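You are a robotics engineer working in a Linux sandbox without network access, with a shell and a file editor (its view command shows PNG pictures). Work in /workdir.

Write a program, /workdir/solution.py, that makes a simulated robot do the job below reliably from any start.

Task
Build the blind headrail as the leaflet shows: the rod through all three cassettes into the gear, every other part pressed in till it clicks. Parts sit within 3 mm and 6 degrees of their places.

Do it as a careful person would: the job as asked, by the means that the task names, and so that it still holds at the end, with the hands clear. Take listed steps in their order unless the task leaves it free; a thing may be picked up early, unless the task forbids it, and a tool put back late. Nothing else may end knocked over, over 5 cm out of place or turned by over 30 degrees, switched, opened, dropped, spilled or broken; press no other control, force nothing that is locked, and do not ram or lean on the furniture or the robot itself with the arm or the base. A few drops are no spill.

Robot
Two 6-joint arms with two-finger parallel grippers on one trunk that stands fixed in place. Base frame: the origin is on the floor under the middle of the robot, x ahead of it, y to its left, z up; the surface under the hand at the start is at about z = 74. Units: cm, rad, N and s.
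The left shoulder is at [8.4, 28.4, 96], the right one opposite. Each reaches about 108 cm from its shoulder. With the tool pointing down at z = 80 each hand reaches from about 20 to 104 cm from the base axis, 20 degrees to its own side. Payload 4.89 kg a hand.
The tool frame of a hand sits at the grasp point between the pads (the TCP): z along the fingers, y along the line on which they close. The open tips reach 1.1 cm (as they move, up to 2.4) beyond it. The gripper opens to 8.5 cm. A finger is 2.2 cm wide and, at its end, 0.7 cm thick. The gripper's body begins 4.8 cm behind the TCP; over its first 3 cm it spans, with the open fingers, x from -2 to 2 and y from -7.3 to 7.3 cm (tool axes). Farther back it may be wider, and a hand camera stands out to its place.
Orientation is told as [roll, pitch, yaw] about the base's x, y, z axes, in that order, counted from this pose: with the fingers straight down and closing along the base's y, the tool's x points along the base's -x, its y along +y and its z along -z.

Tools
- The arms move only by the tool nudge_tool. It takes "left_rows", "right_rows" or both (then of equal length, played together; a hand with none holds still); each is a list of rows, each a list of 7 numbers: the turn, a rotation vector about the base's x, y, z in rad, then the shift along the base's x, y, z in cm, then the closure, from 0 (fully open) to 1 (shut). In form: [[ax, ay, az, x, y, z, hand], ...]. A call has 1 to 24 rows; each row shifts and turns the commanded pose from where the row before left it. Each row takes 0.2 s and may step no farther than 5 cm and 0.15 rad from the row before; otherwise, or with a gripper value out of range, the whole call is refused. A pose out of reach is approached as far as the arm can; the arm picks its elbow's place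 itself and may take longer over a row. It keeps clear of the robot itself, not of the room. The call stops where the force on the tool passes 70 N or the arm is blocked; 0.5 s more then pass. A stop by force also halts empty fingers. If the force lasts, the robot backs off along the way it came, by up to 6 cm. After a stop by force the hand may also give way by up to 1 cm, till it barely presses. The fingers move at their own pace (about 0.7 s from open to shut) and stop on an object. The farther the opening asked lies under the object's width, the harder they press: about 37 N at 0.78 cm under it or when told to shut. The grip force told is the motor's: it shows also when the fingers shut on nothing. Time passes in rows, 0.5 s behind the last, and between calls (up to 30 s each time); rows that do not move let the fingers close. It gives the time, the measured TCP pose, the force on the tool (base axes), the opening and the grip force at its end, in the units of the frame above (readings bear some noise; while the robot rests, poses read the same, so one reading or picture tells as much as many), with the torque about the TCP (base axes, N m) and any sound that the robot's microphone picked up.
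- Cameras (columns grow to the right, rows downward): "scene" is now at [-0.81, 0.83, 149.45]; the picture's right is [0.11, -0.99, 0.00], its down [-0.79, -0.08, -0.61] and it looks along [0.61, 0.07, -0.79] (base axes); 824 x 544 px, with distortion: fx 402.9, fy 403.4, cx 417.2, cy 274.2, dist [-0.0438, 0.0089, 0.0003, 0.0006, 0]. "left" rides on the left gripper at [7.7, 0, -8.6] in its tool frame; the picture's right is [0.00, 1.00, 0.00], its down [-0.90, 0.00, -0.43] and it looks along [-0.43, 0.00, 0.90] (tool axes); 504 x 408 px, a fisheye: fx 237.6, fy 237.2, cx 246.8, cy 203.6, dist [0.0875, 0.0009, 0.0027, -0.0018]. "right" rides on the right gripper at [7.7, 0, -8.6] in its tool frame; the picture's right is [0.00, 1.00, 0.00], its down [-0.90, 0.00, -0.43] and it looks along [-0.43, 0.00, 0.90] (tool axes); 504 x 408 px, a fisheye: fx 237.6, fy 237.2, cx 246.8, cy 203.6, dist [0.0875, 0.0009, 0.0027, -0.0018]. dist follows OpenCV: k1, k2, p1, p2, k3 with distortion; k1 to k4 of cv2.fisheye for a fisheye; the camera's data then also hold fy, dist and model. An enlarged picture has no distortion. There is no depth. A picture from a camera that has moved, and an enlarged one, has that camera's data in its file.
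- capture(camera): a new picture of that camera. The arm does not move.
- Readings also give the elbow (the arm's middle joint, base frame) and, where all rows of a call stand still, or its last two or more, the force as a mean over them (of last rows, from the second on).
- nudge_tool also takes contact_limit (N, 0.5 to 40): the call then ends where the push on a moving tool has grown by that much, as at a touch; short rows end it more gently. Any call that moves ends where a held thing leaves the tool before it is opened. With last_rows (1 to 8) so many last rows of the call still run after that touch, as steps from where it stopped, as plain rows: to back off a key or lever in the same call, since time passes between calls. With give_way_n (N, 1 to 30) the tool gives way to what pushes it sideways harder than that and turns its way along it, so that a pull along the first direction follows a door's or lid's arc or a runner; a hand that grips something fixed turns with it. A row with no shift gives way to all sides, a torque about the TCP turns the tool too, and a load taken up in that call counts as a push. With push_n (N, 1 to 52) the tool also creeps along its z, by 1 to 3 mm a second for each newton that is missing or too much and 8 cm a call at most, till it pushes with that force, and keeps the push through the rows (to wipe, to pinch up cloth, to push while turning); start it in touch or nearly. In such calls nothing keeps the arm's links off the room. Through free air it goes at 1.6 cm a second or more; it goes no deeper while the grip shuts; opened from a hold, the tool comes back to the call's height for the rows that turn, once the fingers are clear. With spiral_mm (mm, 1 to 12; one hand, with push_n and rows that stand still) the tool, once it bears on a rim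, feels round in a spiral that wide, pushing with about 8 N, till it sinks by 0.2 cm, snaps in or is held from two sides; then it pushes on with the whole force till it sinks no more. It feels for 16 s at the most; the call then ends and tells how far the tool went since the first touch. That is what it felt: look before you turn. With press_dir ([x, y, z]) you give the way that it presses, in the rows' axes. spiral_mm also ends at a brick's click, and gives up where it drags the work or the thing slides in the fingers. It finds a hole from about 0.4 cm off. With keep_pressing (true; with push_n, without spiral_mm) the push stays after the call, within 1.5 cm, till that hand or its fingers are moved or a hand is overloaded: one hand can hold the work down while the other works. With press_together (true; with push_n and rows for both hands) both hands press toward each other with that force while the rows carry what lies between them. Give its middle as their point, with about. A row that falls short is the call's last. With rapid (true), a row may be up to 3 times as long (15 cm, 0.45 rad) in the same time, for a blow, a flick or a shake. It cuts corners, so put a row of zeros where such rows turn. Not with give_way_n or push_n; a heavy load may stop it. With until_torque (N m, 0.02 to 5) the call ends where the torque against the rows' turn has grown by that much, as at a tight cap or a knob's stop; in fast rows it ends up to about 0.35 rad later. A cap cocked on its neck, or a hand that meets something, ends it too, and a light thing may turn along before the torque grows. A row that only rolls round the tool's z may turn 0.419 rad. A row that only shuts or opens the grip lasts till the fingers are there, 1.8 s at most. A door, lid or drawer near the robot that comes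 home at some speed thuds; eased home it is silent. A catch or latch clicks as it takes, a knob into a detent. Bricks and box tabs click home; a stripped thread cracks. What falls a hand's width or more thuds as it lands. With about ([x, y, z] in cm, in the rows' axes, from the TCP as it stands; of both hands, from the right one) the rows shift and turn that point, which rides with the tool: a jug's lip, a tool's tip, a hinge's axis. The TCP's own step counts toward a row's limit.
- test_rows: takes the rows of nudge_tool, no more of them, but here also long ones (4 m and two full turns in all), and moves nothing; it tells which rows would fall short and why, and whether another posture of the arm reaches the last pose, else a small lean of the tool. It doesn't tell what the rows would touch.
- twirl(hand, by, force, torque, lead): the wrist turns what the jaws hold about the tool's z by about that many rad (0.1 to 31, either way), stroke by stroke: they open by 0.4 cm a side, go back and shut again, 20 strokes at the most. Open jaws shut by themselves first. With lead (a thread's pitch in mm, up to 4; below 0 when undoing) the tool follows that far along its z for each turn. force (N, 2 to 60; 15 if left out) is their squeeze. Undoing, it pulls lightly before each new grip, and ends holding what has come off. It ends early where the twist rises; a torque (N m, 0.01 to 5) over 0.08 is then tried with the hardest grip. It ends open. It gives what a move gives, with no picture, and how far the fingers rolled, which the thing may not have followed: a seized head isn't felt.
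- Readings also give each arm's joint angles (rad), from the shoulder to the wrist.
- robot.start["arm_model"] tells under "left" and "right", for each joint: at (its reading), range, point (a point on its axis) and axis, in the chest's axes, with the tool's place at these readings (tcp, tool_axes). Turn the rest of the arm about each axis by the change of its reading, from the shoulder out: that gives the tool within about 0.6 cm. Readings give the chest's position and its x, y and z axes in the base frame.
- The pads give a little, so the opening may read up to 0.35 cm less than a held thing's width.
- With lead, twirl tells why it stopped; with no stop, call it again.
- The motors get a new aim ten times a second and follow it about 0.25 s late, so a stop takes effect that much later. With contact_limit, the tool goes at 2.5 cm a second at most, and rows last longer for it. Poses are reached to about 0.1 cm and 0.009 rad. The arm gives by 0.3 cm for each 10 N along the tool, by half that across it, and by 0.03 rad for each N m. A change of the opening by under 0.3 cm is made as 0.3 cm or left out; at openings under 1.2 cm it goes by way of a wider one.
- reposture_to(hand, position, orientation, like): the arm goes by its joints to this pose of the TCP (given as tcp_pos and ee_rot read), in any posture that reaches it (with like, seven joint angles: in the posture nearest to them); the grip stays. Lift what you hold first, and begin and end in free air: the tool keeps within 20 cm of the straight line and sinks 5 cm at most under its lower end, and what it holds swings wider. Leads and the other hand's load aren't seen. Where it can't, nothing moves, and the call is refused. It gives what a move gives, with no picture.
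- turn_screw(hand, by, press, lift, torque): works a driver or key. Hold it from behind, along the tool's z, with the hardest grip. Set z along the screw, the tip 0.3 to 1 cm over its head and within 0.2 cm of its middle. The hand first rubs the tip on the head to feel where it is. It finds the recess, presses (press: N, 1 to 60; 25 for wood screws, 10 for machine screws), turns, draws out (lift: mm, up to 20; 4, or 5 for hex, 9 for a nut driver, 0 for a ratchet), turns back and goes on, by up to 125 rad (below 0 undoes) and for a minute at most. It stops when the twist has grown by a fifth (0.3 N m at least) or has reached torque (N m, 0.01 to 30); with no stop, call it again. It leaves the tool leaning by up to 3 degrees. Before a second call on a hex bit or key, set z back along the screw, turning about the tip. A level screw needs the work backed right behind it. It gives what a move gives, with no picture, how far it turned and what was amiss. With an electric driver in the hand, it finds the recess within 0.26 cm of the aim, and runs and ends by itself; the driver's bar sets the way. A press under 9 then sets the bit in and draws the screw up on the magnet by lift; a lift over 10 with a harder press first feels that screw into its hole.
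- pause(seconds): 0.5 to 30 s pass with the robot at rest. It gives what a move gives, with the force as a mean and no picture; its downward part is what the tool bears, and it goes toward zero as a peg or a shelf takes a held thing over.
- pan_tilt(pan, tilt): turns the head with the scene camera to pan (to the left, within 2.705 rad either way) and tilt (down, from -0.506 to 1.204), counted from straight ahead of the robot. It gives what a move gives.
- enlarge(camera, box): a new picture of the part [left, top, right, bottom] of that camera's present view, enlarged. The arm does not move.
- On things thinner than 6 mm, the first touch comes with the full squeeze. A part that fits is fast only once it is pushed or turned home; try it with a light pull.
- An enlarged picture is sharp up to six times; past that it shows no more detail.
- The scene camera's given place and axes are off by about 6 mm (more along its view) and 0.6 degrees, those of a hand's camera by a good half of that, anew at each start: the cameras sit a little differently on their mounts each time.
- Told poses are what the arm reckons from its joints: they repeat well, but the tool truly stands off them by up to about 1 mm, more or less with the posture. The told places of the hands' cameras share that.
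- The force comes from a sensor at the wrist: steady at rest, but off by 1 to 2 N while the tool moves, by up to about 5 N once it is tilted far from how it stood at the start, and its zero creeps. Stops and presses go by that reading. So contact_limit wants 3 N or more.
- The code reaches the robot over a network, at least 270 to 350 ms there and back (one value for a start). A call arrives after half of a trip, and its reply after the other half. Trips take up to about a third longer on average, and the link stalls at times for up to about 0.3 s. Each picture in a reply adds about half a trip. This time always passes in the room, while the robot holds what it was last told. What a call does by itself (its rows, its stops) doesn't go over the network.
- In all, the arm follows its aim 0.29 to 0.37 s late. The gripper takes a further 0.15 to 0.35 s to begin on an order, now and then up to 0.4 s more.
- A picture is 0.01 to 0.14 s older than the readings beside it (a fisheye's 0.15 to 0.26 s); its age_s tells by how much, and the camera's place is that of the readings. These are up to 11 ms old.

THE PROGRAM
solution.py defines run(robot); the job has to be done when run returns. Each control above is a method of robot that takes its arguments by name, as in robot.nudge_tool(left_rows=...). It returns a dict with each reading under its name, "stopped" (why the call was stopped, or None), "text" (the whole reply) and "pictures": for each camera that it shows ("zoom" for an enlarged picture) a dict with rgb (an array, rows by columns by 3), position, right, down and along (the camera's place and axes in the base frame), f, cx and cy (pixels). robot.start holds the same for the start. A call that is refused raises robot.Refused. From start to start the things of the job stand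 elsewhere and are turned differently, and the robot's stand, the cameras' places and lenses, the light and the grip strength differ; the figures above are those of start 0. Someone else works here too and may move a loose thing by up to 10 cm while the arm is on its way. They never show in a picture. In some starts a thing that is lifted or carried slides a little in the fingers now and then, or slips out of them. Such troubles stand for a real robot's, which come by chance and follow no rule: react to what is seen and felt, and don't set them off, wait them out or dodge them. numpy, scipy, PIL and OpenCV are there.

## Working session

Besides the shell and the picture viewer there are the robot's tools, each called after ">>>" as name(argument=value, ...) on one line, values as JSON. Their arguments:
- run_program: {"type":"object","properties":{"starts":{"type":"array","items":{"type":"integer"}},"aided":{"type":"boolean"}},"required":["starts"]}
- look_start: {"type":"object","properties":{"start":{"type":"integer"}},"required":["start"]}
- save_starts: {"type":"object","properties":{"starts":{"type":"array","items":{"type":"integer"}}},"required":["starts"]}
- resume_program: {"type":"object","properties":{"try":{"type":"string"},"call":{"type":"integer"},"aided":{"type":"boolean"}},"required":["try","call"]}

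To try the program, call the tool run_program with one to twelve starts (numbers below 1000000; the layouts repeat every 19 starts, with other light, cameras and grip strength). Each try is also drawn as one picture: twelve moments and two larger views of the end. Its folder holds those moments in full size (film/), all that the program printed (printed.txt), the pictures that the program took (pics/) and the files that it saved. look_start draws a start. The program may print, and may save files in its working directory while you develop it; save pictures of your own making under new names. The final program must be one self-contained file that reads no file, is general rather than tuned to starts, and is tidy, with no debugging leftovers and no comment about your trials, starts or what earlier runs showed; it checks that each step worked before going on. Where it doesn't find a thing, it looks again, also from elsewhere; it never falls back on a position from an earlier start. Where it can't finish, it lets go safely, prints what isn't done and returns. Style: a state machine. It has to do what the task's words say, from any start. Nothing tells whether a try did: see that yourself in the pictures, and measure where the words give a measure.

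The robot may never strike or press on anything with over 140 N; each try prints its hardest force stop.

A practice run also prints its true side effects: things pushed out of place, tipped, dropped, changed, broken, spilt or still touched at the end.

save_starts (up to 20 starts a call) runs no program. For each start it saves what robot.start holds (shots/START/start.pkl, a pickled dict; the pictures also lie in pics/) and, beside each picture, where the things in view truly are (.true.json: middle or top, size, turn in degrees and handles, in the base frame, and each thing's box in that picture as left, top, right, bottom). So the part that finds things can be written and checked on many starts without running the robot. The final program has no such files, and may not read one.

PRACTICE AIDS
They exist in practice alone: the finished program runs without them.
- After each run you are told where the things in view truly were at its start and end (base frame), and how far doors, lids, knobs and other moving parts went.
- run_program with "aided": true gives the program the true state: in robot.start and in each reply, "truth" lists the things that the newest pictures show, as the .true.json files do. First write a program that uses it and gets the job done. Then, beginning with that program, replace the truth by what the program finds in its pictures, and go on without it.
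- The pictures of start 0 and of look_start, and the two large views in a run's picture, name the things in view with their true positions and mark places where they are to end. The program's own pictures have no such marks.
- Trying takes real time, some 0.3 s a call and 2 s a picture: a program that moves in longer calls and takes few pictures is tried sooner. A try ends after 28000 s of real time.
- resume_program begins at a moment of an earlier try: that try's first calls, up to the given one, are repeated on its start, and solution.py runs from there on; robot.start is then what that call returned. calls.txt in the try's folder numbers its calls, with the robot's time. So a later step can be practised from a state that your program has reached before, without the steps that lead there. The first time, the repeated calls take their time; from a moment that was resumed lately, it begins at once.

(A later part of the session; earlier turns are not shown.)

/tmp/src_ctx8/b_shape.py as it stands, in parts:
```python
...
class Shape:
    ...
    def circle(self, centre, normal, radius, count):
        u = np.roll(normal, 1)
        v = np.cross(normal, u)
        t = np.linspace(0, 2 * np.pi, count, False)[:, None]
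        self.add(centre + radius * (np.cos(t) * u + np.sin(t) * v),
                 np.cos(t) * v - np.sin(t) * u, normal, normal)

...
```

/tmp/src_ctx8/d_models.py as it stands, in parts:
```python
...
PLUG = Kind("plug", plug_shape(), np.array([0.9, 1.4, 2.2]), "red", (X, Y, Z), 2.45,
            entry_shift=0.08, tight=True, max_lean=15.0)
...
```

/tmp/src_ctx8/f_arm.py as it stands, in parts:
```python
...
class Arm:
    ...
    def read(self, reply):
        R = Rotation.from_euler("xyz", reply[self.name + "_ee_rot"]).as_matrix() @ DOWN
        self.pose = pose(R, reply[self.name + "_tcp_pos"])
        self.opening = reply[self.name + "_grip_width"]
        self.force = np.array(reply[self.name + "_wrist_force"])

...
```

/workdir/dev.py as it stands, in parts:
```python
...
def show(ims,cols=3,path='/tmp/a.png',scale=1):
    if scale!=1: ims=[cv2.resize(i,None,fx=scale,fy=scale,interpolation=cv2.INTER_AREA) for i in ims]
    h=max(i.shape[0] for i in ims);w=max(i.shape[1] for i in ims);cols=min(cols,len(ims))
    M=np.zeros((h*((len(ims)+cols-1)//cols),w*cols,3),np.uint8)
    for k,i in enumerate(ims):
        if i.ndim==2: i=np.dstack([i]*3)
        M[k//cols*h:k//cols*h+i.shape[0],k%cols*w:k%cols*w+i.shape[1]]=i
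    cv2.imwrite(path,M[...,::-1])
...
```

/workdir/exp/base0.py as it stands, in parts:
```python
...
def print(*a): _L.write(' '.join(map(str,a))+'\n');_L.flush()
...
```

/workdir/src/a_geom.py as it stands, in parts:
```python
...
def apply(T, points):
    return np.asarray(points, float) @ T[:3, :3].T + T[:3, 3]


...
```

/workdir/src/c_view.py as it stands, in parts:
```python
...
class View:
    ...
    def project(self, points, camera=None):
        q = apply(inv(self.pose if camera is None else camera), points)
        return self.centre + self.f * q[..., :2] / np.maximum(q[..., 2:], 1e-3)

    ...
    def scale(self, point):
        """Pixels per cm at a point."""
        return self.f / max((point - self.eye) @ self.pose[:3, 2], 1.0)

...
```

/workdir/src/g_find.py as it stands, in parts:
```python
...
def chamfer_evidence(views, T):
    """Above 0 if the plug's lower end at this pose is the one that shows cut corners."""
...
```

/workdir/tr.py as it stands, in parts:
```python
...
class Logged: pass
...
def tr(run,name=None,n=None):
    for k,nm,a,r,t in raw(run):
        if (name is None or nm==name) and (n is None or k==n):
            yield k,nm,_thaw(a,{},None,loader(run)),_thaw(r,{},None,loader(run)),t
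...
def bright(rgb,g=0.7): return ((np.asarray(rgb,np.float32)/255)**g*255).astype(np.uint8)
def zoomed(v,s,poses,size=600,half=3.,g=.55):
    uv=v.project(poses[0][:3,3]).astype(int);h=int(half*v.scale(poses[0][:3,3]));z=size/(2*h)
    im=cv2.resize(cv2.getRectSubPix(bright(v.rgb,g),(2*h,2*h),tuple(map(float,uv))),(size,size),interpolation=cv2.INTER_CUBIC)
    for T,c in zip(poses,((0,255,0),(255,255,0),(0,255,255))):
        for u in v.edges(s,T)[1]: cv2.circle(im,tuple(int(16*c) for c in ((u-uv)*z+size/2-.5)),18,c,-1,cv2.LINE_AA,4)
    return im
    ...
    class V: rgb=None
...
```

View /workdir/runs/030_start210/film.png

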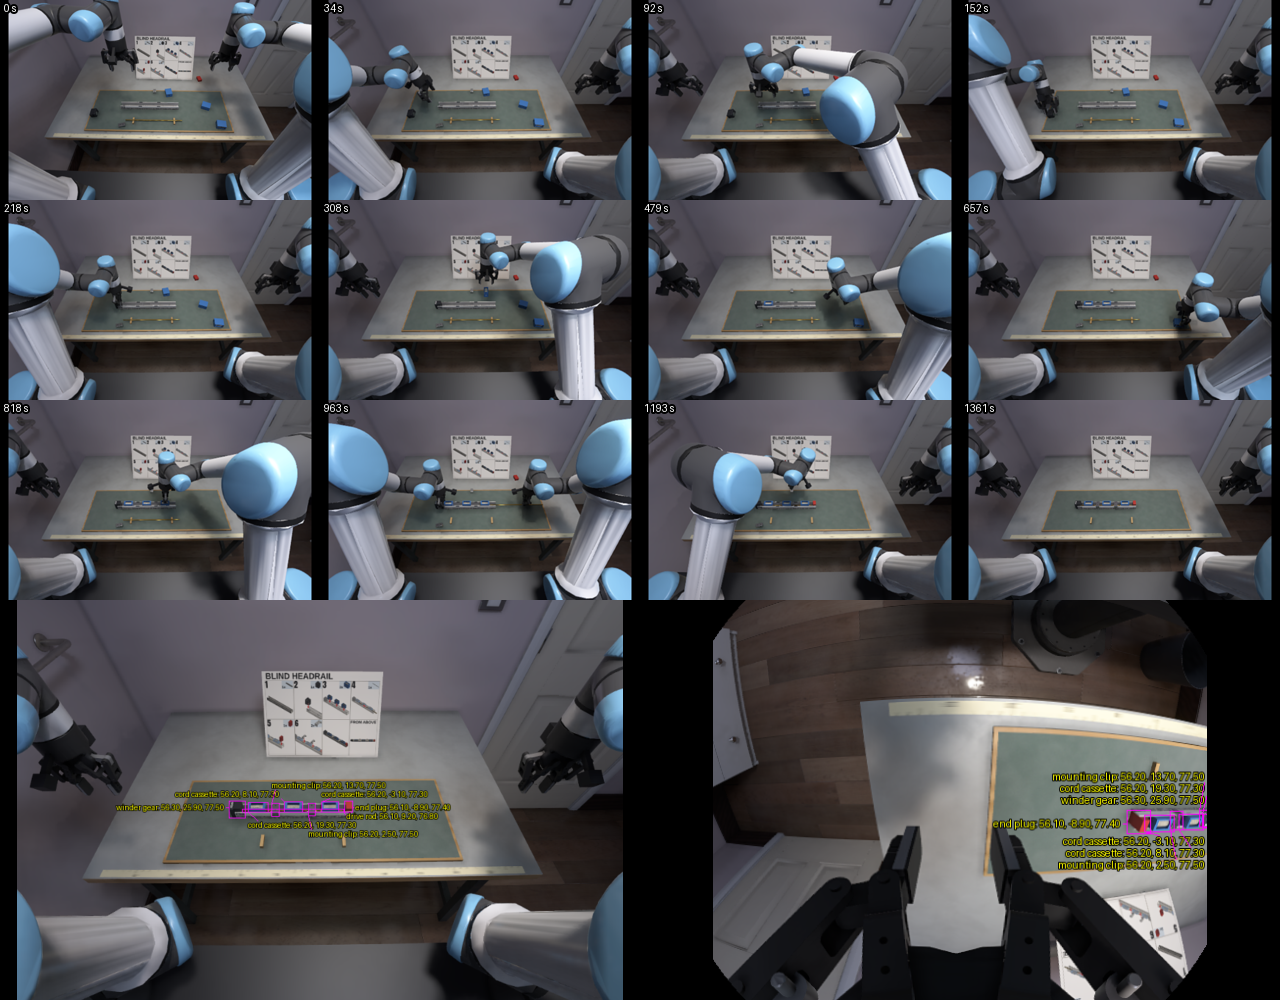

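```bash
cd /workdir && for d in runs/0[2-3]*; do [ -f $d/out.txt ] || continue; grep -E '^(== |  > seating)' $d/out.txt | awk -v d=$d '/^==/{k=$9} /seating/{if(k=="plug") last=$0} END{if(last) print d, last}' | cut -c6-150; done; grep -n "way_up plug\|way_up end plug" runs/030_start212/out.txt | cut -c1-200; grep -E '^==' runs/030_start212/out.txt | grep plug | cut -c1-150
```

```text
020_start2   > seating [-0.03 -0.02  0.24] [ 0.1 -1.  -0.1] clicked True TRUE [ 0.1  -0.1   0.05] tilt 0
020_start3   > seating [-0.06 -0.03  0.24] [-0.1  3.   0.1] clicked True TRUE [ 0.1  -0.    0.05] tilt 0
021_start0   > seating [-0.01 -0.01  0.  ] [ 0.2 -0.3  0. ] clicked True TRUE [-0.    0.19  0.05] tilt 0
021_start10   > seating [0.14 0.   0.04] [ 0. -0.  0.] clicked True TRUE [ 0.2   0.1  -0.05] tilt 0
021_start4   > seating [ 0.04 -0.01  0.03] [ 0.1 -0.  -0. ] clicked True TRUE [ 0.1  -0.1   0.05] tilt 0
021_start6   > seating [ 0.01 -0.    0.02] [ 0.1  0.3 -0. ] clicked True TRUE [ 0.1  -0.1   0.05] tilt 0
021_start9   > seating [ 0.08 -0.01  0.06] [0.1 0.1 0. ] clicked True TRUE [0.1  0.1  0.05] tilt 1
022_start1   > seating [ 0.02 -0.02 -0.  ] [ 0.2 -0.1 -0.1] clicked True TRUE [ 0.   -0.1   0.05] tilt 0
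022_start11   > seating [-0.08 -0.04 -0.04] [ 0.2 -0.3  0.1] clicked False TRUE [ 0.    0.09 -0.05] tilt 180
022_start12   > seating [-0.04 -0.02 -0.03] [-0.2 -0.1  0. ] clicked True TRUE [-0.1   0.    0.05] tilt 0
022_start13   > seating [ 0.07 -0.03  0.03] [ 0.1  0.1 -0. ] clicked True TRUE [ 0.1  -0.    0.15] tilt 0
022_start14   > seating [ 0.07 -0.    0.04] [ 0.1  0.3 -0.1] clicked True TRUE [ 0.1  -0.    0.05] tilt 1
022_start15   > seating [-0.   -0.01  0.  ] [ 0.2 -0.2 -0. ] clicked True TRUE [ 0.   -0.2   0.05] tilt 0
022_start16   > seating [-0.06 -0.02 -0.03] [ 0.2 -0.  -0. ] clicked True TRUE [-0.1  -0.1   0.05] tilt 0
022_start17   > seating [-0.04 -0.01 -0.01] [ 0.   0.1 -0.1] clicked True TRUE [ 0.   -0.1   0.05] tilt 0
022_start18   > seating [-0.01 -0.01 -0.  ] [ 0.2 -0.3  0. ] clicked True TRUE [ 0.1  -0.1   0.05] tilt 0
022_start5   > seating [ 0.01 -0.03  0.02] [ 0.2 -0.3 -0. ] clicked True TRUE [ 0.1  -0.    0.15] tilt 0
022_start7   > seating [ 0.2  -0.04 -0.04] [ 0.1  3.5 -0. ] clicked True TRUE [ 0.2  -0.1   0.05] tilt 3
022_start8   > seating [ 0.05 -0.04  0.03] [ 0.2 -0.1 -0.1] clicked True TRUE [ 0.1  -0.    0.05] tilt 1
023_start100   > seating [ 0.16 -0.02 -0.07] [-0.  -0.1 -0.1] clicked True TRUE [ 0.2  -0.1   0.05] tilt 0
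023_start101   > seating [-0.03 -0.02 -0.  ] [0.2 0.  0. ] clicked True TRUE [ 0.   -0.1   0.05] tilt 0
023_start105   > seating [-0.07 -0.01 -0.02] [-0.1  0.2 -0.1] clicked True TRUE [ 0.   -0.    0.05] tilt 0
023_start108   > seating [ 0.06 -0.01  0.03] [0.1 0.2 0.1] clicked True TRUE [ 0.1  -0.1   0.05] tilt 1
023_start110   > seating [-0.01 -0.03  0.  ] [ 0.  -0.2 -0.1] clicked True TRUE [ 0.   -0.    0.15] tilt 0
024_start101   > seating [0.12 0.   0.09] [-0.   0.1  0.1] clicked True TRUE [ 0.2  -0.1   0.05] tilt 0
024_start102   > seating [ 0.05 -0.03  0.03] [ 0.2 -0.4 -0. ] clicked True TRUE [ 0.1  -0.1   0.05] tilt 1
024_start103   > seating [ 0.11 -0.01  0.02] [ 0.1 -0.3 -0.1] clicked True TRUE [ 0.2   0.1  -0.05] tilt 0
024_start105   > seating [ 0.07 -0.01  0.1 ] [ 0.2 -0.1 -0. ] clicked True TRUE [0.2  0.1  0.05] tilt 0
024_start110   > seating [ 0.03 -0.01  0.03] [-0.1  0.1 -0.1] clicked True TRUE [ 0.   -0.    0.15] tilt 0
025_start103   > seating [-0.02 -0.    0.  ] [-0.   0.1 -0. ] clicked True TRUE [-0.1  -0.2   0.05] tilt 0
025_start104   > seating [ 0.18  0.01 -0.08] [0.2 0.1 0.1] clicked True TRUE [ 0.1  -0.1   0.05] tilt 0
025_start106   > seating [-0.02 -0.02  0.01] [ 0.1 -0.1 -0. ] clicked True TRUE [ 0.   -0.    0.05] tilt 0
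025_start111   > seating [-0.04 -0.   -0.02] [0. 0. 0.] clicked False TRUE [ 4.2   2.7  -1.05] tilt 90
027_start103   > seating [-0.   -0.01 -0.01] [ 0.  -0.  -0.1] clicked True TRUE [ 0.1  -0.1   0.05] tilt 0
027_start104   > seating [ 0.07 -0.02  0.03] [ 0.2 -0.   0. ] clicked True TRUE [ 0.1  -0.2   0.05] tilt 0
027_start107   > seating [-0.02 -0.01  0.  ] [ 0.1 -0.   0. ] clicked True TRUE [0.   0.09 0.05] tilt 0
027_start108   > seating [ 0.04 -0.01  0.04] [-0.  0. -0.] clicked True TRUE [0.1  0.1  0.15] tilt 0
027_start109   > seating [ 0.05 -0.02  0.03] [ 0.3 -0.1 -0. ] clicked True TRUE [ 0.1  -0.    0.05] tilt 0
027_start111   > seating [-0.   -0.02  0.  ] [ 0.1 -0.  -0. ] clicked True TRUE [ 0.   -0.    0.05] tilt 0
029_start200   > seating [ 0.04 -0.01  0.04] [ 0.1 -0.  -0. ] clicked True TRUE [ 0.1  -0.    0.05] tilt 0
029_start201   > seating [-0.09 -0.04 -0.05] [ 0.  -0.3  0.1] clicked False TRUE [-0.1  -0.11 -0.05] tilt 180
029_start202   > seating [-0.   -0.01  0.01] [ 0.1 -0.1 -0.1] clicked True TRUE [0.   0.1  0.05] tilt 0
029_start203   > seating [ 0.06 -0.03  0.04] [ 0.1 -0.1 -0. ] clicked True TRUE [0.1  0.1  0.05] tilt 1
029_start204   > seating [ 0. -0.  0.] [ 0.  -0.1 -0. ] clicked True TRUE [ 0.   -0.1   0.05] tilt 0
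029_start205   > seating [ 0.01 -0.01  0.01] [ 0.1 -0.  -0.1] clicked True TRUE [ 0.   -0.1   0.05] tilt 0
030_start206   > seating [ 0.01 -0.01  0.04] [ 0.2  0.2 -0. ] clicked True TRUE [ 0.   -0.1   0.15] tilt 0
030_start207   > seating [-0.04 -0.02 -0.01] [ 0.  -0.1  0. ] clicked True TRUE [ 0.   -0.1   0.05] tilt 0
030_start208   > seating [-0.01 -0.01 -0.  ] [ 0.1 -0.1 -0. ] clicked True TRUE [ 0.   -0.    0.05] tilt 0
030_start209   > seating [ 0.09 -0.02  0.1 ] [ 0.   0.  -0.1] clicked True TRUE [0.1  0.1  0.15] tilt 0
030_start210   > seating [ 0.1  -0.01  0.05] [ 0.  -0.2 -0. ] clicked True TRUE [ 0.2  -0.1   0.05] tilt 0
030_start211   > seating [-0.01 -0.    0.  ] [0.1 0.  0. ] clicked True TRUE [ 0.1  -0.1   0.05] tilt 0
030_start212   > seating [-0.07 -0.03 -0.01] [ 0.3 -0.3 -0. ] clicked False TRUE [ 0.    0.09 -0.05] tilt 180
== SURVEY call 474 t 897.7 real 908 plug 
== CHOOSE call 485 t 906.7 real 919 plug 
== INSPECT call 485 t 906.7 real 919 plug [74.35 -0.58 75.67] x[-0.03 -0.01  1.  ] z[ 0.37 -0.93 -0.  ]
== PICK call 503 t 951.2 real 944 plug [74.27 -0.64 75.81] x[-0. -0.  1.] z[-0.37  0.93  0.  ]
== SET_DOWN call 511 t 969.0 real 956 plug [74.21 -0.57 75.81] x[-0.  0.  1.] z[-0.37  0.93 -0.  ]
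== CHOOSE call 519 t 984.8 real 968 plug [72.38  2.05 77.1 ] x[ 0.5  -0.87  0.  ] z[0. 0. 1.]
== PICK call 519 t 984.8 real 968 plug [72.38  2.05 77.1 ] x[ 0.5  -0.87  0.  ] z[0. 0. 1.]
== INSERT call 529 t 1007.6 real 981 plug [72.35  2.18 77.11] x[ 0.5  -0.86 -0.  ] z[-0. -0.  1.]
== LOWER call 540 t 1027.9 real 999 plug [61.56  1.32 81.18] x[-0.01  1.   -0.  ] z[0. 0. 1.]
== PRESS call 556 t 1058.6 real 1030 plug [61.2   1.51 76.99] x[-0.01  1.   -0.  ] z[0. 0. 1.]
```

```bash
cd /workdir && grep -n "def way_up" -B32 -A40 src/g_find.py; grep -n "PLUG" src/d_models.py; grep -n "def plug" -A22 src/d_models.py
```

```text
244-    """Above 0 if the views show lettering on top of a gear at this pose, below 0 if it is bare."""
245-    xs, ys = np.meshgrid(np.linspace(-1.25, -0.85, 5), np.linspace(-1.15, 1.15, 60), indexing="ij")
246-    points = apply(T, np.dstack([xs, ys, np.full_like(xs, 2.29)]))
247-    total = 0.0
248-    for view in views:
249-        if angle(view.eye - points[2, 30], T[:3, 2]) < 68 and view.shows(points[2]).all():
250-            rows = sample(view.smooth, view.project(points)).mean(2)
251-            ripple = np.std(rows - cv2.blur(rows, (15, 1))) / (rows.mean() + 10)
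252-            total += np.clip(400 * (ripple - 0.07), -25, 25)
253-    return total
254-
255-
256-def chamfer_evidence(views, T):
257-    """Above 0 if the plug's lower end at this pose is the one that shows cut corners."""
258-    x, y, z = PLUG.half - 0.02
259-    cut = apply(T, [(along, side * (y - c), end * (z - PLUG_CHAMFER + c)) for along in (-x, x)
260-                    for side in (-1, 1) for end in (-1, 1) for c in (0, PLUG_CHAMFER)])
261-    redness = {-1: [], 1: []}
262-    for view, end, side in itertools.product(views, redness, (-1, 1)):
263-        hull = cv2.convexHull(view.project(cut).astype(np.float32))
264-        edge = np.array([(along, side * (y - 0.02), end * (z - 0.02)) for along in np.linspace(-x, x, 12)])
265-        edge = edge[view.shows(apply(T, edge))]
266-        uv, inner = view.project(apply(T, edge)), view.project(apply(T, 0.9 * edge))
267-        for at, inside in zip(uv, inner):
268-            beyond = -cv2.pointPolygonTest(hull, tuple(map(float, at)), True) / view.scale(T[:3, 3])
269-            red, full = sample(view.colours["red"], np.array([at, inside]))
270-            if beyond > 0.025 and full > 0.1:
271-                redness[end].append(np.clip(red / full, 0, 1))
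272-    count = min(map(len, redness.values()))
273-    return 100 * float(np.mean(redness[1]) - np.mean(redness[-1])) * min(count / 3, 1) if count else 0.0
274-
275-
276:def way_up(views, kind, T):
277-    """The pose or its upside-down double, whichever the views show, and how sure that is."""
278-    if kind is CLIP:
279-        return T, np.inf
280-    flipped = T @ pose(rot(X, 180))
281-    if kind is PLUG:
282-        lead = chamfer_evidence(views, T)
283-    else:
284-        lead = merit(views, kind.shape, T) - merit(views, kind.shape, flipped)
285-    if kind is GEAR:
286-        lead += label_evidence(views, T) - label_evidence(views, flipped)
287-    return (T if lead >= 0 else flipped), abs(lead)
288-
289-
290-def peaks(image, blur, apart, floor):
291-    """Pixels, some way apart, that cover all places where the blurred picture is above floor."""
292-    image = cv2.GaussianBlur(image.astype(np.float32), (0, 0), blur)
293-    found = []
294-    while image.max() > floor:
295-        found.append(np.array(cv2.minMaxLoc(image)[3]))
296-        cv2.circle(image, tuple(map(int, found[-1])), int(apart), 0, -1)
297-    return found
298-
299-
300-def hints(view, height, masked):
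301-    """Where a view suggests a part: (colour, place) each. masked: (pose, box) of known things."""
302-    scale = view.scale(view.on_plane(view.centre, height))
303-    free = np.ones(view.rgb.shape[:2], bool)
304-    for T, box in masked:
305-        free &= ~outline(view, T, box, 0.25 * scale)
306-    found = []
307-    for colour in ("blue", "red"):
308-        mask = view.colours[colour] > 0.25
309-        found += [(colour, uv) for uv in peaks(mask & free, scale, 3 * scale, 0.5)]
310-        mask = cv2.erode((view.colours[colour] > 0.45).astype(np.uint8), np.ones((5, 5)))
311-        free &= cv2.dilate(mask, np.ones((13, 13))) == 0
312-    brightness = np.log(view.smooth.mean(2) + 8)
313-    filled = cv2.morphologyEx(brightness, cv2.MORPH_CLOSE, np.ones((int(7.5 * scale),) * 2))
314-    dark = np.minimum(filled - brightness, 0.6) * free
315-    found += [("dark", uv) for uv in peaks(dark, 1.2 * scale, 4 * scale, 0.2)]
316-    maps = np.maximum(view.edge_maps(2) - 0.35, 0)[:, :-1, :-1]
11:GEAR_SEAT, CASSETTE_SEATS, PLUG_SEAT, CLIP_SEATS = -17.75, (-11.2, 0.0, 11.2), 16.9, (-5.6, 5.6)
14:PLUG_CHAMFER = 0.13
159:PLUG = Kind("plug", plug_shape(), np.array([0.9, 1.4, 2.2]), "red", (X, Y, Z), 2.45,
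163:KINDS = (GEAR, CASSETTE, PLUG, CLIP)
101:def plug_shape():
102-    shape = Shape(0.15)
103-    shape.box((-0.9, -1.4, -2.2), (0.9, 1.4, 2.2), radius=0.08)
104-    return shape
105-
106-
107-def clip_shape():
108-    shape = Shape(0.15)
109-    shape.box((-1, -1.975, 0.6), (1, 1.975, 0.8), edges=False)
110-    shape.rectangle((0, 0, 0.79), Z, 0.97 * X, 1.915 * Y)
111-    for side in (-1, 1):
112-        low, high = sorted((side * 1.75, side * 1.96))
113-        shape.box((-1, low, -0.8), (1, high, 0.6), edges=False)
114-        shape.circle((0, 0.8 * side, 0.83), Z, 0.235, 14)
115-        shape.line((-1, 1.96 * side, -0.8), (1, 1.96 * side, -0.8), side * Y, -Z)
116-        shape.line((side, -1.7, 0.62), (side, 1.7, 0.62), side * X, -Z)
117-        for end in (-1, 1):
118-            shape.line((end, 1.96 * side, -0.8), (end, 1.96 * side, 0.6), side * Y, end * X)
119-            shape.line((end, 1.75 * side, -0.3), (end, 1.75 * side, 0.6), -side * Y, end * X)
120-    return shape
121-
122-
123-@dataclass(eq=False)
```

```bash
cd /workdir; for d in runs/022_start11 runs/029_start201 runs/030_*; do echo $d; grep -E "> way_up.*plug" $d/out.txt | cut -c1-170; done; ls runs/030_start212/pics | wc -l; sed -n 123,166p src/d_models.py
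```

```text
runs/022_start11
  > way_up 0.0s plug sure 68 sup 0.88 [33.49 10.88 75.63] x[-0.31 -0.    0.95] z[-0.42  0.9  -0.14] TRUE d=[-0.01 -0.02  0.03] yaw -180.0 tilt 98
  > way_up 0.0s plug sure 55 sup 0.88 [33.49 10.87 75.61] x[-0.32  0.    0.95] z[-0.42  0.9  -0.14] TRUE d=[-0.01 -0.03  0.01] yaw -180.0 tilt 98
  > way_up 0.0s plug sure 13 sup 0.90 [37.19 13.14 75.59] x[-0.01 -0.03  1.  ] z[-0.12  0.99  0.03] TRUE d=[-0.01  0.04 -0.21] yaw 32.0 tilt 90
  > way_up 0.0s plug sure 24 sup 0.89 [37.17 13.15 75.77] x[0.01 0.   1.  ] z[ 0.12 -0.99  0.  ] TRUE d=[-0.03  0.05 -0.03] yaw 32.0 tilt 90
runs/029_start201
  > way_up 0.0s plug sure 65 sup 0.90 [33.56 10.84 75.63] x[-0.31 -0.    0.95] z[-0.43  0.89 -0.14] TRUE d=[ 0.06 -0.06  0.03] yaw -180.0 tilt 98
  > way_up 0.0s plug sure 46 sup 0.73 [33.49 10.99 75.44] x[-0.31 -0.    0.95] z[ 0.42 -0.9   0.14] TRUE d=[-0.01  0.09 -0.16] yaw -180.0 tilt 98
runs/030_start206
  > way_up 0.0s plug sure 44 sup 0.86 [ 59.96 -23.71  75.79] x[-0.01 -0.01  1.  ] z[-0.73  0.68 -0.  ] TRUE d=[-0.04 -0.01 -0.01] yaw -42.0 tilt 90
  > way_up 0.0s plug sure 54 sup 0.89 [ 59.95 -23.71  75.8 ] x[-0.01 -0.01  1.  ] z[-0.73  0.68 -0.  ] TRUE d=[-0.05 -0.01 -0.  ] yaw -42.0 tilt 90
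runs/030_start207
  > way_up 0.0s plug sure 49 sup 0.87 [ 72.14 -18.54  75.79] x[-0.01  0.    1.  ] z[-0.37  0.93 -0.01] TRUE d=[-0.06  0.06 -0.01] yaw -62.0 tilt 90
  > way_up 0.0s plug sure 51 sup 0.92 [ 72.17 -18.55  75.75] x[-0.02  0.    1.  ] z[-0.37  0.93 -0.01] TRUE d=[-0.03  0.05 -0.05] yaw -62.0 tilt 90
runs/030_start208
  > way_up 0.0s plug sure 34 sup 0.89 [ 66.35 -43.63  75.83] x[-0.02 -0.01  1.  ] z[-0.77  0.64 -0.  ] TRUE d=[-0.05  0.07  0.03] yaw -41.0 tilt 90
  > way_up 0.0s plug sure 59 sup 0.92 [ 66.38 -43.63  75.8 ] x[-0.02 -0.01  1.  ] z[-0.77  0.64 -0.01] TRUE d=[-0.02  0.07  0.  ] yaw -41.0 tilt 90
runs/030_start209
  > way_up 0.0s plug sure 9 sup 0.88 [ 61.24 -42.21  75.52] x[-0.02 -0.27  0.96] z[-0.08 -0.96 -0.27] TRUE d=[-0.06 -0.01  0.02] yaw -90.0 tilt 106
  > way_up 0.0s plug sure 22 sup 0.92 [ 61.28 -42.18  75.47] x[-0.02 -0.27  0.96] z[-0.08 -0.96 -0.27] TRUE d=[-0.02  0.02 -0.03] yaw -90.0 tilt 106
runs/030_start210
  > way_up 0.0s plug sure 31 sup 0.85 [ 83.74 -27.42  74.92] x[0.01 0.03 1.  ] z[-0.98 -0.21  0.01] TRUE d=[ 0.04 -0.02  0.02] yaw 13.0 tilt 90
  > way_up 0.0s plug sure 7 sup 0.85 [ 83.68 -27.43  74.94] x[ 0.   -0.01  1.  ] z[-0.98 -0.22 -0.  ] TRUE d=[-0.02 -0.03  0.04] yaw 13.0 tilt 90
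  > way_up 0.0s plug sure 18 sup 0.89 [ 83.69 -27.42  74.93] x[-0.01  0.02  1.  ] z[-0.97 -0.22 -0.  ] TRUE d=[-0.01 -0.02  0.03] yaw 13.0 tilt 90
  > way_up 0.0s plug sure 24 sup 0.89 [ 83.71 -27.43  74.9 ] x[-0.    0.01  1.  ] z[-0.98 -0.22 -0.  ] TRUE d=[ 0.01 -0.03 -0.  ] yaw 13.0 tilt 90
runs/030_start211
  > way_up 0.0s plug sure 48 sup 0.90 [ 45.06 -23.23  75.79] x[-0.    0.01  1.  ] z[-0.84 -0.54  0.01] TRUE d=[ 0.06  0.07 -0.01] yaw -163.0 tilt 90
  > way_up 0.0s plug sure 32 sup 0.93 [ 45.04 -23.25  75.79] x[-0.01  0.01  1.  ] z[-0.84 -0.55 -0.01] TRUE d=[ 0.04  0.05 -0.01] yaw -163.0 tilt 90
runs/030_start212
  > way_up 0.0s plug sure 32 sup 0.85 [74.24 -0.61 75.86] x[-0.02 -0.01  1.  ] z[ 0.37 -0.93  0.  ] TRUE d=[ 0.04 -0.01  0.06] yaw 106.0 tilt 90
  > way_up 0.0s plug sure 14 sup 0.90 [74.25 -0.64 75.81] x[-0.01 -0.    1.  ] z[-0.35  0.94 -0.  ] TRUE d=[ 0.05 -0.04  0.01] yaw 106.0 tilt 90
  > way_up 0.0s plug sure 13 sup 0.86 [74.24 -0.63 75.79] x[0.01 0.   1.  ] z[ 0.37 -0.93  0.  ] TRUE d=[ 0.04 -0.03 -0.01] yaw 106.0 tilt 90
  > way_up 0.0s plug sure 12 sup 0.88 [74.23 -0.62 75.79] x[0.01 0.01 1.  ] z[ 0.37 -0.93  0.  ] TRUE d=[ 0.03 -0.02 -0.01] yaw 106.0 tilt 90
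  > way_up 0.0s plug sure 11 sup 0.88 [74.26 -0.64 75.81] x[-0.    0.01  1.  ] z[-0.37  0.93 -0.01] TRUE d=[ 0.06 -0.04  0.01] yaw 106.0 tilt 90
402
@dataclass(eq=False)
class Kind:
    """A kind of part. ups: which way is up, in its own axes, where it lies on a level top."""
    name: str
    shape: Shape
    half: np.ndarray
    colour: str
    ups: tuple
    seat_height: float
    two_way: bool = True
    grip_width: float = 2.8
    grip_depth: float = 1.05
    grip_shift: float = 0.0
    entry_shift: float = 0.0
    tight: bool = False
    max_lean: float = 4.0
    press_opening: float = 0.0

    @property
    def box(self):
        return -self.half, self.half

    def drop(self, R):
        """How far its lowest point is under its middle, when it is turned by R."""
        return -min((corners(box) @ R[2]).min() for box in self.shape.solid)

    def twins(self, T):
        """The poses that can't be told from T."""
        return [T, T @ pose(rot(Z, 180))] if self.two_way else [T]


GEAR = Kind("gear", gear_shape(), np.array([1.77, 1.68, 2.3]), "dark",
            (rot(Z, 7.6) @ Y, rot(Z, -7.6) @ -Y, Z, -Z, X, -X), 2.55,
            two_way=False, grip_shift=1.1, entry_shift=-0.25, max_lean=15.0)
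CASSETTE = Kind("cassette", cassette_shape(), np.array([2.6, 1.4, 2.1]), "blue", (Y, Z, -Z, X), 2.35,
                press_opening=2.0)
PLUG = Kind("plug", plug_shape(), np.array([0.9, 1.4, 2.2]), "red", (X, Y, Z), 2.45,
            entry_shift=0.08, tight=True, max_lean=15.0)
CLIP = Kind("clip", clip_shape(), np.array([1.0, 1.975, 0.8]), "grey", (Z, -Z, X, Y), 2.55,
            grip_width=3.95, grip_depth=1.2)
KINDS = (GEAR, CASSETTE, PLUG, CLIP)
BOARD, LEAFLET, CHANNEL, RIBS, ROD = board_shape(), leaflet_shape(), channel_shape(), ribs_shape(), rod_shape()
```

```bash
cd /workdir && awk '/^== INSERT.*plug/{p=1} p&&/^== SURVEY/{exit} p' runs/030_start212/out.txt | cut -c1-190 | head -80; cat src/h_bench.py | sed -n 95,255p
```

```text
== INSERT call 529 t 1007.6 real 981 plug [72.35  2.18 77.11] x[ 0.5  -0.86 -0.  ] z[-0. -0.  1.]
   [531] t=1013.9 l 24  [63.66, 1.47, 86.38] [-0.002, 0.005, -0.827] F [-1.1, 0.5, 0.0] w 2.81 g 44.2  
   [532] t=1016.3 l 7  [61.53, 1.29, 87.01] [-0.002, 0.003, -1.564] F [-1.4, 0.8, -0.3] w 2.81 g 44.2  
   [533] enlarge left 
  > find_held 0.2s plug sup 0.89 moved [-0.04 -0.01  0.35] 0.7deg TRUE d=[ 0.03  0.02 -0.01] yaw 90.0 tilt 180
   [534] enlarge left 
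  > find_rail 0.3s yaw -89.66 sup 0.88 marks 0.79 moved [-0.07  0.09  0.07] 0.20deg TRUE d=[0.05 0.07 0.08] yaw -90.0 tilt 0
   [535] t=1019.9 l 5 6 [61.55, 1.3, 85.07] [-0.002, 0.012, -1.564] F [-1.5, 0.4, 0.2] w 2.81 g 44.2  
   [536] enlarge left 
  > find_held 0.2s plug sup 0.89 moved [ 0. -0. -0.] 0.2deg TRUE d=[ 0.06  0.02 -0.02] yaw 90.0 tilt 180
   [537] enlarge left 
  > find_rail 0.3s yaw -89.63 sup 0.90 marks 0.75 moved [-0.01 -0.04  0.07] 0.03deg TRUE d=[0.04 0.03 0.08] yaw -90.0 tilt 0
   [538] t=1023.1 l 4 4 [61.53, 1.26, 84.8] [-0.002, 0.012, -1.564] F [-1.5, 0.6, -0.2] w 2.81 g 45.0  
   [539] t=1025.1 l 5 4 [61.57, 1.26, 84.4] [-0.002, 0.012, -1.564] F [-1.4, 0.4, -0.1] w 2.81 g 43.9  
   [540] t=1027.9 l 9 4 [61.57, 1.25, 83.6] [-0.002, 0.012, -1.564] F [-1.9, 0.3, 0.2] w 2.81 g 44.2  
== LOWER call 540 t 1027.9 real 999 plug [61.56  1.32 81.18] x[-0.01  1.   -0.  ] z[0. 0. 1.]
   [541] t=1032.5 l 19 5 [61.59, 1.24, 81.26] [-0.002, 0.012, -1.564] F [-1.5, 0.8, 0.9] w 2.81 g 44.3 CONTACT 
   [542] t=1034.1 l 3  [61.59, 1.24, 81.26] [0.0, 0.012, -1.564] F [-2.6, 1.8, 5.0] w 2.81 g 44.2  
   [543] t=1035.8 l 3  [61.6, 1.25, 81.26] [0.0, 0.012, -1.564] F [-4.2, 2.7, 11.6] w 2.81 g 44.1  
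   [544] t=1037.3 l 3  [61.61, 1.24, 81.26] [0.0, 0.012, -1.564] F [-5.2, 3.5, 15.8] w 2.81 g 44.5  
   [545] t=1038.9 l 3  [61.61, 1.27, 81.26] [0.0, 0.007, -1.564] F [-3.6, 2.2, 19.5] w 2.81 g 44.9  
   [546] t=1040.5 l 3  [61.62, 1.26, 81.25] [0.0, 0.007, -1.564] F [-4.9, 3.0, 26.0] w 2.81 g 44.5  
   [547] t=1042.1 l 3  [61.63, 1.27, 81.25] [0.0, 0.007, -1.564] F [-5.6, 3.5, 29.9] w 2.81 g 44.9  
   [548] t=1043.7 l 3  [61.62, 1.27, 81.24] [0.003, 0.005, -1.564] F [-4.7, 0.9, 35.7] w 2.81 g 44.3  
   [549] t=1045.3 l 3  [61.63, 1.27, 81.24] [0.005, 0.005, -1.564] F [-5.7, 1.4, 40.3] w 2.81 g 44.5  
   [550] t=1047.0 l 3  [61.62, 1.27, 81.23] [0.011, 0.005, -1.564] F [-3.5, 1.0, 43.3] w 2.81 g 44.4  
   [551] t=1048.6 l 3  [61.62, 1.25, 81.14] [0.014, 0.005, -1.564] F [-4.6, 2.1, 47.9] w 2.81 g 43.8  
   [552] t=1050.2 l 3  [61.62, 1.23, 80.93] [0.012, 0.005, -1.564] F [-4.7, 1.6, 47.7] w 2.81 g 44.6  
   [553] t=1051.8 l 3  [61.62, 1.24, 80.76] [0.016, 0.006, -1.564] F [-2.1, 1.8, 48.1] w 2.81 g 44.5  
   [554] t=1054.2 l 7  [61.22, 1.5, 80.87] [-0.002, 0.014, -1.564] F [-1.1, 0.5, -0.5] w 2.81 g 43.9  
   [555] t=1056.2 l 3  [61.22, 1.5, 80.88] [-0.002, 0.014, -1.564] F [-1.0, 0.3, -0.2] w 4.0 g 0.0  
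   [556] t=1058.6 l 7  [61.22, 1.5, 86.44] [-0.002, 0.014, -1.564] F [-1.0, 0.9, -0.3] w 4.0 g 0.1  
== PRESS call 556 t 1058.6 real 1030 plug [61.2   1.51 76.99] x[-0.01  1.   -0.  ] z[0. 0. 1.]
   [557] enlarge left 
  > find_rail 0.3s yaw -90.17 sup 0.92 marks 0.77 moved [-0.17  0.13  0.06] -0.53deg TRUE d=[-0.03 -0.04  0.06] yaw -90.0 tilt 0
   [558] enlarge left 
  > find_held 0.2s plug sup 0.80 moved [ 0.06 -0.    0.03] 0.4deg TRUE d=[0.02 0.02 0.09] yaw 90.0 tilt 180
  > seating [-0.06 -0.01 -0.03] [-0.2 -0.3  0.2] clicked False TRUE [ 0.   -0.1  -0.05] tilt 180
   [559] t=1062.3 l 3  [61.22, 1.5, 86.44] [-0.002, 0.014, -1.564] F [-0.9, 0.5, -0.6] w 0.0 g 36.0  
   [560] t=1065.0 l 8 4 [61.24, 1.4, 83.26] [-0.002, -0.004, -1.572] F [-1.3, 0.2, 0.2] w 0.0 g 36.0  
   [561] t=1068.2 l 12 5 [61.23, 1.41, 81.92] [-0.002, -0.004, -1.572] F [-0.9, 0.4, 0.6] w 0.0 g 36.1 CONTACT 
   [562] t=1069.7 l 3  [61.23, 1.4, 81.92] [-0.002, -0.002, -1.572] F [-2.1, 1.0, 4.4] w 0.0 g 34.7  
   [563] t=1071.3 l 3  [61.23, 1.39, 81.91] [-0.002, -0.002, -1.572] F [-3.5, 2.2, 10.8] w 0.0 g 35.4  
   [564] t=1072.9 l 3  [61.24, 1.39, 81.91] [0.0, -0.002, -1.572] F [-4.7, 2.8, 15.3] w 0.0 g 34.7  
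   [565] t=1074.5 l 3  [61.24, 1.39, 81.91] [0.004, -0.004, -1.573] F [-2.7, 0.3, 18.7] w 0.0 g 35.1  
   [566] t=1076.1 l 3  [61.24, 1.39, 81.91] [0.004, -0.004, -1.573] F [-4.2, 1.3, 24.9] w 0.0 g 34.9  
   [567] t=1077.7 l 3  [61.25, 1.39, 81.9] [0.004, -0.004, -1.573] F [-5.0, 1.9, 29.6] w 0.0 g 34.7  
   [568] t=1079.2 l 3  [61.24, 1.39, 81.9] [0.007, -0.004, -1.572] F [-3.8, 2.5, 35.0] w 0.0 g 34.7  
   [569] t=1080.8 l 3  [61.25, 1.38, 81.9] [0.009, -0.004, -1.572] F [-4.8, 2.9, 39.6] w 0.0 g 34.9  
   [570] t=1082.4 l 3  [61.25, 1.39, 81.9] [0.012, -0.005, -1.573] F [-3.2, 0.7, 42.8] w 0.0 g 35.3  
   [571] t=1084.0 l 3  [61.25, 1.38, 81.89] [0.012, -0.005, -1.573] F [-4.5, 1.4, 48.9] w 0.0 g 34.4  
   [572] t=1085.7 l 3  [61.26, 1.38, 81.89] [0.014, -0.005, -1.573] F [-5.4, 2.2, 53.4] w 0.0 g 34.8  
   [573] t=1087.2 l 3  [61.26, 1.38, 81.89] [0.017, -0.005, -1.573] F [-4.3, 2.6, 57.2] w 0.0 g 35.0  
   [574] t=1089.6 l 7  [60.9, 1.6, 82.03] [-0.002, -0.003, -1.573] F [-1.3, 0.3, -0.2] w 0.0 g 36.5  
   [575] t=1091.6 l 5  [60.9, 1.62, 83.54] [-0.002, -0.003, -1.573] F [-1.1, 0.5, -0.3] w 0.0 g 36.0  
   [576] t=1093.4 l 4  [61.23, 1.38, 86.62] [-0.002, -0.003, -1.573] F [-1.1, 0.3, -0.7] w 4.62 g 0.2  
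   [577] enlarge left 
  > find_rail 0.3s yaw -90.27 sup 0.92 marks 0.78 moved [-0.02  0.02  0.07] -0.10deg TRUE d=[ 0.05 -0.02  0.07] yaw -90.0 tilt 0
   [578] enlarge left 
  > find_held 0.2s plug sup 0.85 moved [ 0.07 -0.04  0.02] 0.4deg TRUE d=[0.03 0.05 0.11] yaw 90.0 tilt 180
  > seating [-0.07 -0.04 -0.02] [ 0.2 -0.3  0. ] clicked False TRUE [ 0.   -0.1  -0.05] tilt 180
   [579] t=1097.1 l 3  [61.23, 1.39, 86.61] [-0.002, -0.003, -1.573] F [-1.1, 0.2, -0.7] w 0.0 g 36.5  
   [580] t=1099.7 l 8 4 [61.15, 1.51, 83.23] [-0.002, -0.003, -1.573] F [-1.3, 0.7, 0.2] w 0.0 g 36.0  
   [581] t=1103.0 l 12 5 [61.15, 1.48, 81.91] [-0.002, -0.003, -1.573] F [-0.8, 0.6, 0.5] w 0.0 g 36.6 CONTACT 
   [582] t=1104.6 l 3  [61.15, 1.48, 81.91] [-0.002, -0.002, -1.573] F [-2.0, 1.1, 4.5] w 0.0 g 35.0  
   [583] t=1106.2 l 3  [61.15, 1.48, 81.9] [-0.002, -0.002, -1.573] F [-3.5, 2.1, 10.9] w 0.0 g 34.7  
   [584] t=1107.9 l 3  [61.16, 1.48, 81.9] [0.0, -0.002, -1.573] F [-4.8, 2.6, 15.3] w 0.0 g 35.0  
   [585] t=1109.5 l 3  [61.16, 1.47, 81.9] [0.001, -0.002, -1.572] F [-3.1, 2.9, 19.0] w 0.0 g 35.0  
   [586] t=1111.1 l 3  [61.16, 1.48, 81.9] [0.003, -0.004, -1.572] F [-4.3, 1.1, 25.2] w 0.0 g 35.1  
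   [587] t=1112.7 l 3  [61.17, 1.47, 81.89] [0.003, -0.004, -1.572] F [-5.4, 1.6, 29.4] w 0.0 g 35.4  
   [588] t=1114.3 l 3  [61.17, 1.47, 81.89] [0.007, -0.003, -1.573] F [-4.0, 2.3, 35.1] w 0.0 g 34.7  
   [589] t=1115.9 l 3  [61.18, 1.47, 81.89] [0.009, -0.003, -1.573] F [-5.1, 3.0, 39.5] w 0.0 g 34.3  
   [590] t=1117.5 l 3  [61.17, 1.46, 81.89] [0.011, -0.004, -1.573] F [-3.6, 3.3, 43.2] w 0.0 g 35.0  
   [591] t=1119.0 l 3  [61.18, 1.47, 81.88] [0.012, -0.007, -1.573] F [-4.9, 1.4, 49.3] w 0.0 g 34.7  
   [592] t=1120.6 l 3  [61.19, 1.46, 81.88] [0.014, -0.007, -1.572] F [-5.9, 2.2, 53.7] w 0.0 g 35.3  
   [593] t=1122.2 l 3  [61.19, 1.46, 81.88] [0.016, -0.007, -1.572] F [-4.9, 2.8, 57.2] w 0.0 g 34.7  
   [594] t=1124.6 l 7  [60.75, 1.66, 82.01] [-0.002, -0.003, -1.573] F [-1.0, 0.4, 0.0] w 0.0 g 36.5  
   [595] t=1126.6 l 5  [60.81, 1.65, 83.5] [-0.002, -0.003, -1.573] F [-1.4, 0.2, -1.0] w 0.0 g 36.0  
   [596] t=1128.4 l 4  [61.15, 1.46, 86.66] [-0.002, -0.003, -1.573] F [-1.2, 0.4, -0.3] w 4.55 g 0.0  
   [597] enlarge left 
        """Level places with room for a part, within the reach of these arms, the handiest first."""
        spots = apply(self.board, grid((0, 12, 1), (56, 20), 2.0))
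        spots = spots[np.all([arm.linkage.covers(spots) for arm in arms], axis=0)]
        things = self.things(without) + [Obstacle(self.channel, ROD_RUN_UP)]
        room = np.min([box_distance(spots, o.pose, o.box) - o.margin for o in things], axis=0)
        good = (room > 4.5) & np.array([abs(rim_gap(self.board, s)[0]) > 3.9 for s in spots])
        cost = (np.linalg.norm(spots - near, axis=1) - 6 * np.minimum(room, 8)
                + 0.7 * np.linalg.norm(spots - self.channel[:3, 3], axis=1))
        chosen = []
        for spot in spots[good][cost[good].argsort()]:
            if len(chosen) < 14 and all(np.linalg.norm(spot - other) > 5 for other in chosen):
                chosen.append(spot)
        return chosen


@dataclass(eq=False)
class Grasp:
    """A way to hold a part. tool: the tool's pose in the part's frame."""
    tool: np.ndarray
    width: float
    opening: float


def grasp_at(tips, approach, closing, width, gap):
    R = np.column_stack([np.cross(closing, approach), closing, approach])
    return Grasp(pose(R, tips - approach * tip_reach(width)), width, width + 2 * gap)


def mounting_grasps(kind):
    """From above, by the sides, with the tips above the channel's walls."""
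    return [grasp_at(kind.grip_shift * X + (kind.half[2] - share * kind.grip_depth) * Z,
                     -Z, side * Y, kind.grip_width, gap)
            for gap in (0.9, 0.5, 0.3) for share in (1.0, 0.75)
            for side in ((-1, 1) if kind.two_way else (-1,))]


@functools.lru_cache(maxsize=None)
def firm_points(kind, axis):
    """Points of a part's middle plane at which pads that close along an axis would bear on both sides."""
    closing = np.eye(3)[axis]
    half = (kind.half - 0.04) * (1 - closing)
    points = spheres_in((-half, half), 0.1, 0)[:, :3]
    for side in (-1, 1):
        gaps = [box_distance(points + side * (kind.half[axis] - inward) * closing, pose(), box)
                for box in kind.shape.solid for inward in (0.1, 0.35)]
        points = points[np.min(gaps, axis=0) < 0.03]
    return points


def bite(kind, closing, approach, tips):
    """How far the fingertips reach past the firm points between the pads, and the area of those."""
    points = firm_points(kind, int(np.abs(closing).argmax())) - tips
    depths = -points[np.abs(points @ np.cross(closing, approach)) < PAD_HALF_WIDTH - 0.25] @ approach
    return depths.max(initial=0), 0.01 * (depths > 0).sum()


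def headroom(kind, grasp, up):
    """How far the hand stays above the ground where the part stands with this axis upward."""
    spheres = placed(grasp.tool, np.vstack([hand_spheres(round(w, 1)) for w in (grasp.width, grasp.opening)]))
    return (spheres[:, :3] @ up - spheres[:, 3]).min() + abs(kind.half @ up)


@functools.lru_cache(maxsize=None)
def moving_grasps(kind, up, to):
    """Grasps on a part whose axis up points upward, that can put it down with the axis to upward."""
    up, to = np.array(up), np.array(to)
    if up @ to > 0.5:
        closings = [np.roll(up, k) for k in (1, 2)]
        ways = [(c, np.cross(c, up), lean) for lean in (0, 20, -20, 38, -38) for c in closings]
        ends = [(0, 0)] + [(end, beyond) for beyond in (-0.4, 0.2, 0.8) for end in (-1, 1)]
    else:
        ways = [(np.cross(up, to), to, lean) for lean in (38, 45, 52, 31, 59)]
        ends = [(0, 0)]
    firm, slight = [], []
    cases = itertools.product(ends, (0.9, 0.5, 0.3), (0.6, 0.3, 0.0, -0.3, -0.6, -1.0, -1.35, -1.8), ways)
    for (end, beyond), gap, depth, (closing, toward, lean) in cases:
        approach = -(np.cos(np.radians(lean)) * up + np.sin(np.radians(lean)) * toward)
        tips = depth * approach + end * (abs(kind.half @ toward) + beyond) * toward
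        reach, area = bite(kind, closing, approach, tips)
        for side in sorted((-1, 1), key=lambda side: -side * np.cross(closing, approach) @ toward):
            grasp = grasp_at(tips, approach, side * closing, 2 * abs(kind.half @ closing), gap)
            if reach > 0.66 and headroom(kind, grasp, to) > USUAL_GAP:
                (firm if area > 1.2 and depth >= -1.0 else slight).append(grasp)
    return firm + slight


def rescue_grasps(part):
    """Grasps from above on any bit of a part that sticks out, the firmest first. Some turn it as they shut."""
    kind, down, found = part.kind, -part.pose[2, :3], []
    for closing, lean in itertools.product(np.eye(3), (0, 20, -20, 40, -40)):
        if abs(closing @ down) > 0.7:
            continue
        approach = rot(closing, lean) @ unit(down - closing * (closing @ down))
        for tips in grid(np.zeros(3), 3.3, 0.3)[:, :2] @ (approach, np.cross(closing, approach)):
            reach, area = bite(kind, closing, approach, tips)
            if not (0.5 < reach < 1.2 and area > 0.05):
                continue
            for askew in (0, 12, -12, 24, -24):
                line, gap = rot(approach, askew) @ closing, 0.35 + 0.025 * abs(askew)
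                found += [(reach + 2 * min(area, 0.3) + approach @ down - gap,
                           grasp_at(tips, approach, side * line, 2 * kind.half @ closing, gap)) for side in (-1, 1)]
    return [grasp for _, grasp in sorted(found, key=lambda item: -item[0])]


def backed_off(T, way=APPROACH):
    return shifted(T, -way * T[:3, 2])


def has_room(arm, T, grasp, obstacles, gap=USUAL_GAP):
    """Whether the hand can come to T and leave it, open along its fingers and shut straight up."""
    checks = [(T, grasp.width, gap), (T, grasp.opening, gap), (backed_off(T), grasp.opening, 0.8)]
    checks += [(backed_off(T, way), grasp.opening, gap) for way in (1.5, 3.5)]
    checks += [(shifted(T, up * Z), grasp.width, gap) for up in (1.5, 3.5, LIFT)]
    return all(arm.room(at, obstacles, opening) >= least for at, opening, least in checks)


def direct_steps(part):
    """(axis to stand on top, grasps) for what brings a part nearer to its seat; None: mount it."""
    if part.up @ Z > 0.5:
        return [(None, mounting_grasps(part.kind))]
    tops = [Z] if part.up @ Z > -0.5 else [X, -X] * (part.kind in (CLIP, PLUG)) + [Y, -Y] * (part.kind is not CLIP)
    return [(to, moving_grasps(part.kind, tuple(part.up), tuple(to))) for to in tops]


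def placings(bench, arm, fitters, part, grasp, to):
    """Poses in which the arm can put a part down so that one of fitters can go on with it."""
    obstacles, R = bench.obstacles(part), standing_on(to)
    taker = arm if arm in fitters else fitters[0]
    for spot in bench.free_spots(part.place, part, (arm, taker)):
        height = ground(bench.board, spot) + part.kind.drop(R)
        poses = [pose(rot(Z, yaw) @ R, [*spot[:2], height]) for yaw in range(0, 360, 30)]
        for T in sorted(poses, key=lambda T: turn_between(T @ grasp.tool, DOWN)
                        + turn_between(T @ grasp.tool, part.pose @ grasp.tool)):
            if has_room(arm, T @ grasp.tool, grasp, obstacles) and any(
                    has_room(taker, T @ g.tool, g, obstacles)
                    for _, grasps in direct_steps(Part(part.kind, T, 1.0))
                    for g in grasps[:len(grasps) // 3]):
                yield T


def picks(bench, arms, fitters, part, aside):
    """(arm, grasp, axis to stand on top) for each way to go on with a part, the best first.

    fitters: the arms that reach the part's seat. aside: the part is only to be put out of the way."""
    obstacles, way_out = bench.obstacles(part), bench.way_off_rod(part)

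    def roomy(grasps, arms, gap):
        return ((arm, grasp) for grasp, arm in itertools.product(grasps, arms)
                if all(has_room(arm, T @ grasp.tool, grasp, obstacles, gap) for T in [part.pose] + way_out))

    steps = [] if aside else direct_steps(part)
    steps.append((part.up, moving_grasps(part.kind, tuple(part.up), tuple(part.up))))
    for gap, (to, grasps) in itertools.product((USUAL_GAP, TIGHT_GAP), steps):
        options = itertools.islice(roomy(grasps, fitters if to is None else arms, gap), 16)
        useful = ((arm, grasp, to) for arm, grasp in options
                  if to is None or next(placings(bench, arm, fitters, part, grasp, to), None) is not None)
        yield from itertools.islice(useful, 6)
    for arm, grasp in itertools.islice(roomy(rescue_grasps(part), arms, 0.0), 0, 12, 3):
        yield arm, grasp, part.up
```

```bash
cd /workdir && cat > /tmp/t47.py <<'EOF'
exec(open('/workdir/tr.py').read())
import sys
run=sys.argv[1]
W=[x for x in tr(run,'way_up') if x[2][1] is PLUG]
k,nm,a,r,t=W[-1];V=a[0];T=r[0]
ims=[zoomed(v,PLUG.shape,[T],520,2.9,.7) for v in V[:0]]
def z(v,T,half=2.9,size=520):
    uv=v.project(T[:3,3]).astype(int);h=int(half*v.scale(T[:3,3]))
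    im=cv2.resize(cv2.getRectSubPix(bright(v.rgb,.8),(2*h,2*h),tuple(map(float,uv))),(size,size),interpolation=cv2.INTER_CUBIC)
    p=((v.project(apply(T,2.6*Z))-uv)*size/(2*h)+size/2).astype(int);cv2.circle(im,tuple(map(int,p)),4,(0,255,0),-1)
    return im
ims=[z(v,T) for v in V]
H=[x for x in tr(run,'find_held') if x[2][1] is PLUG.shape]
ims+=[z(x[2][0],x[3]) for x in H[:4]]
print([round(chamfer_evidence([v],T)) for v in V],[round(v.scale(T[:3,3])) for v in V],[round(x[2][0].scale(x[3][:3,3])) for x in H],V[0].rgb.shape)
show(ims,3)
EOF
python3 /tmp/t47.py 030_start212
```

```text
[-6, 4, 46, 31, -21] [49, 49, 49, 49, 50] [72, 69, 73, 80, 81, 80] (504, 504, 3)
```

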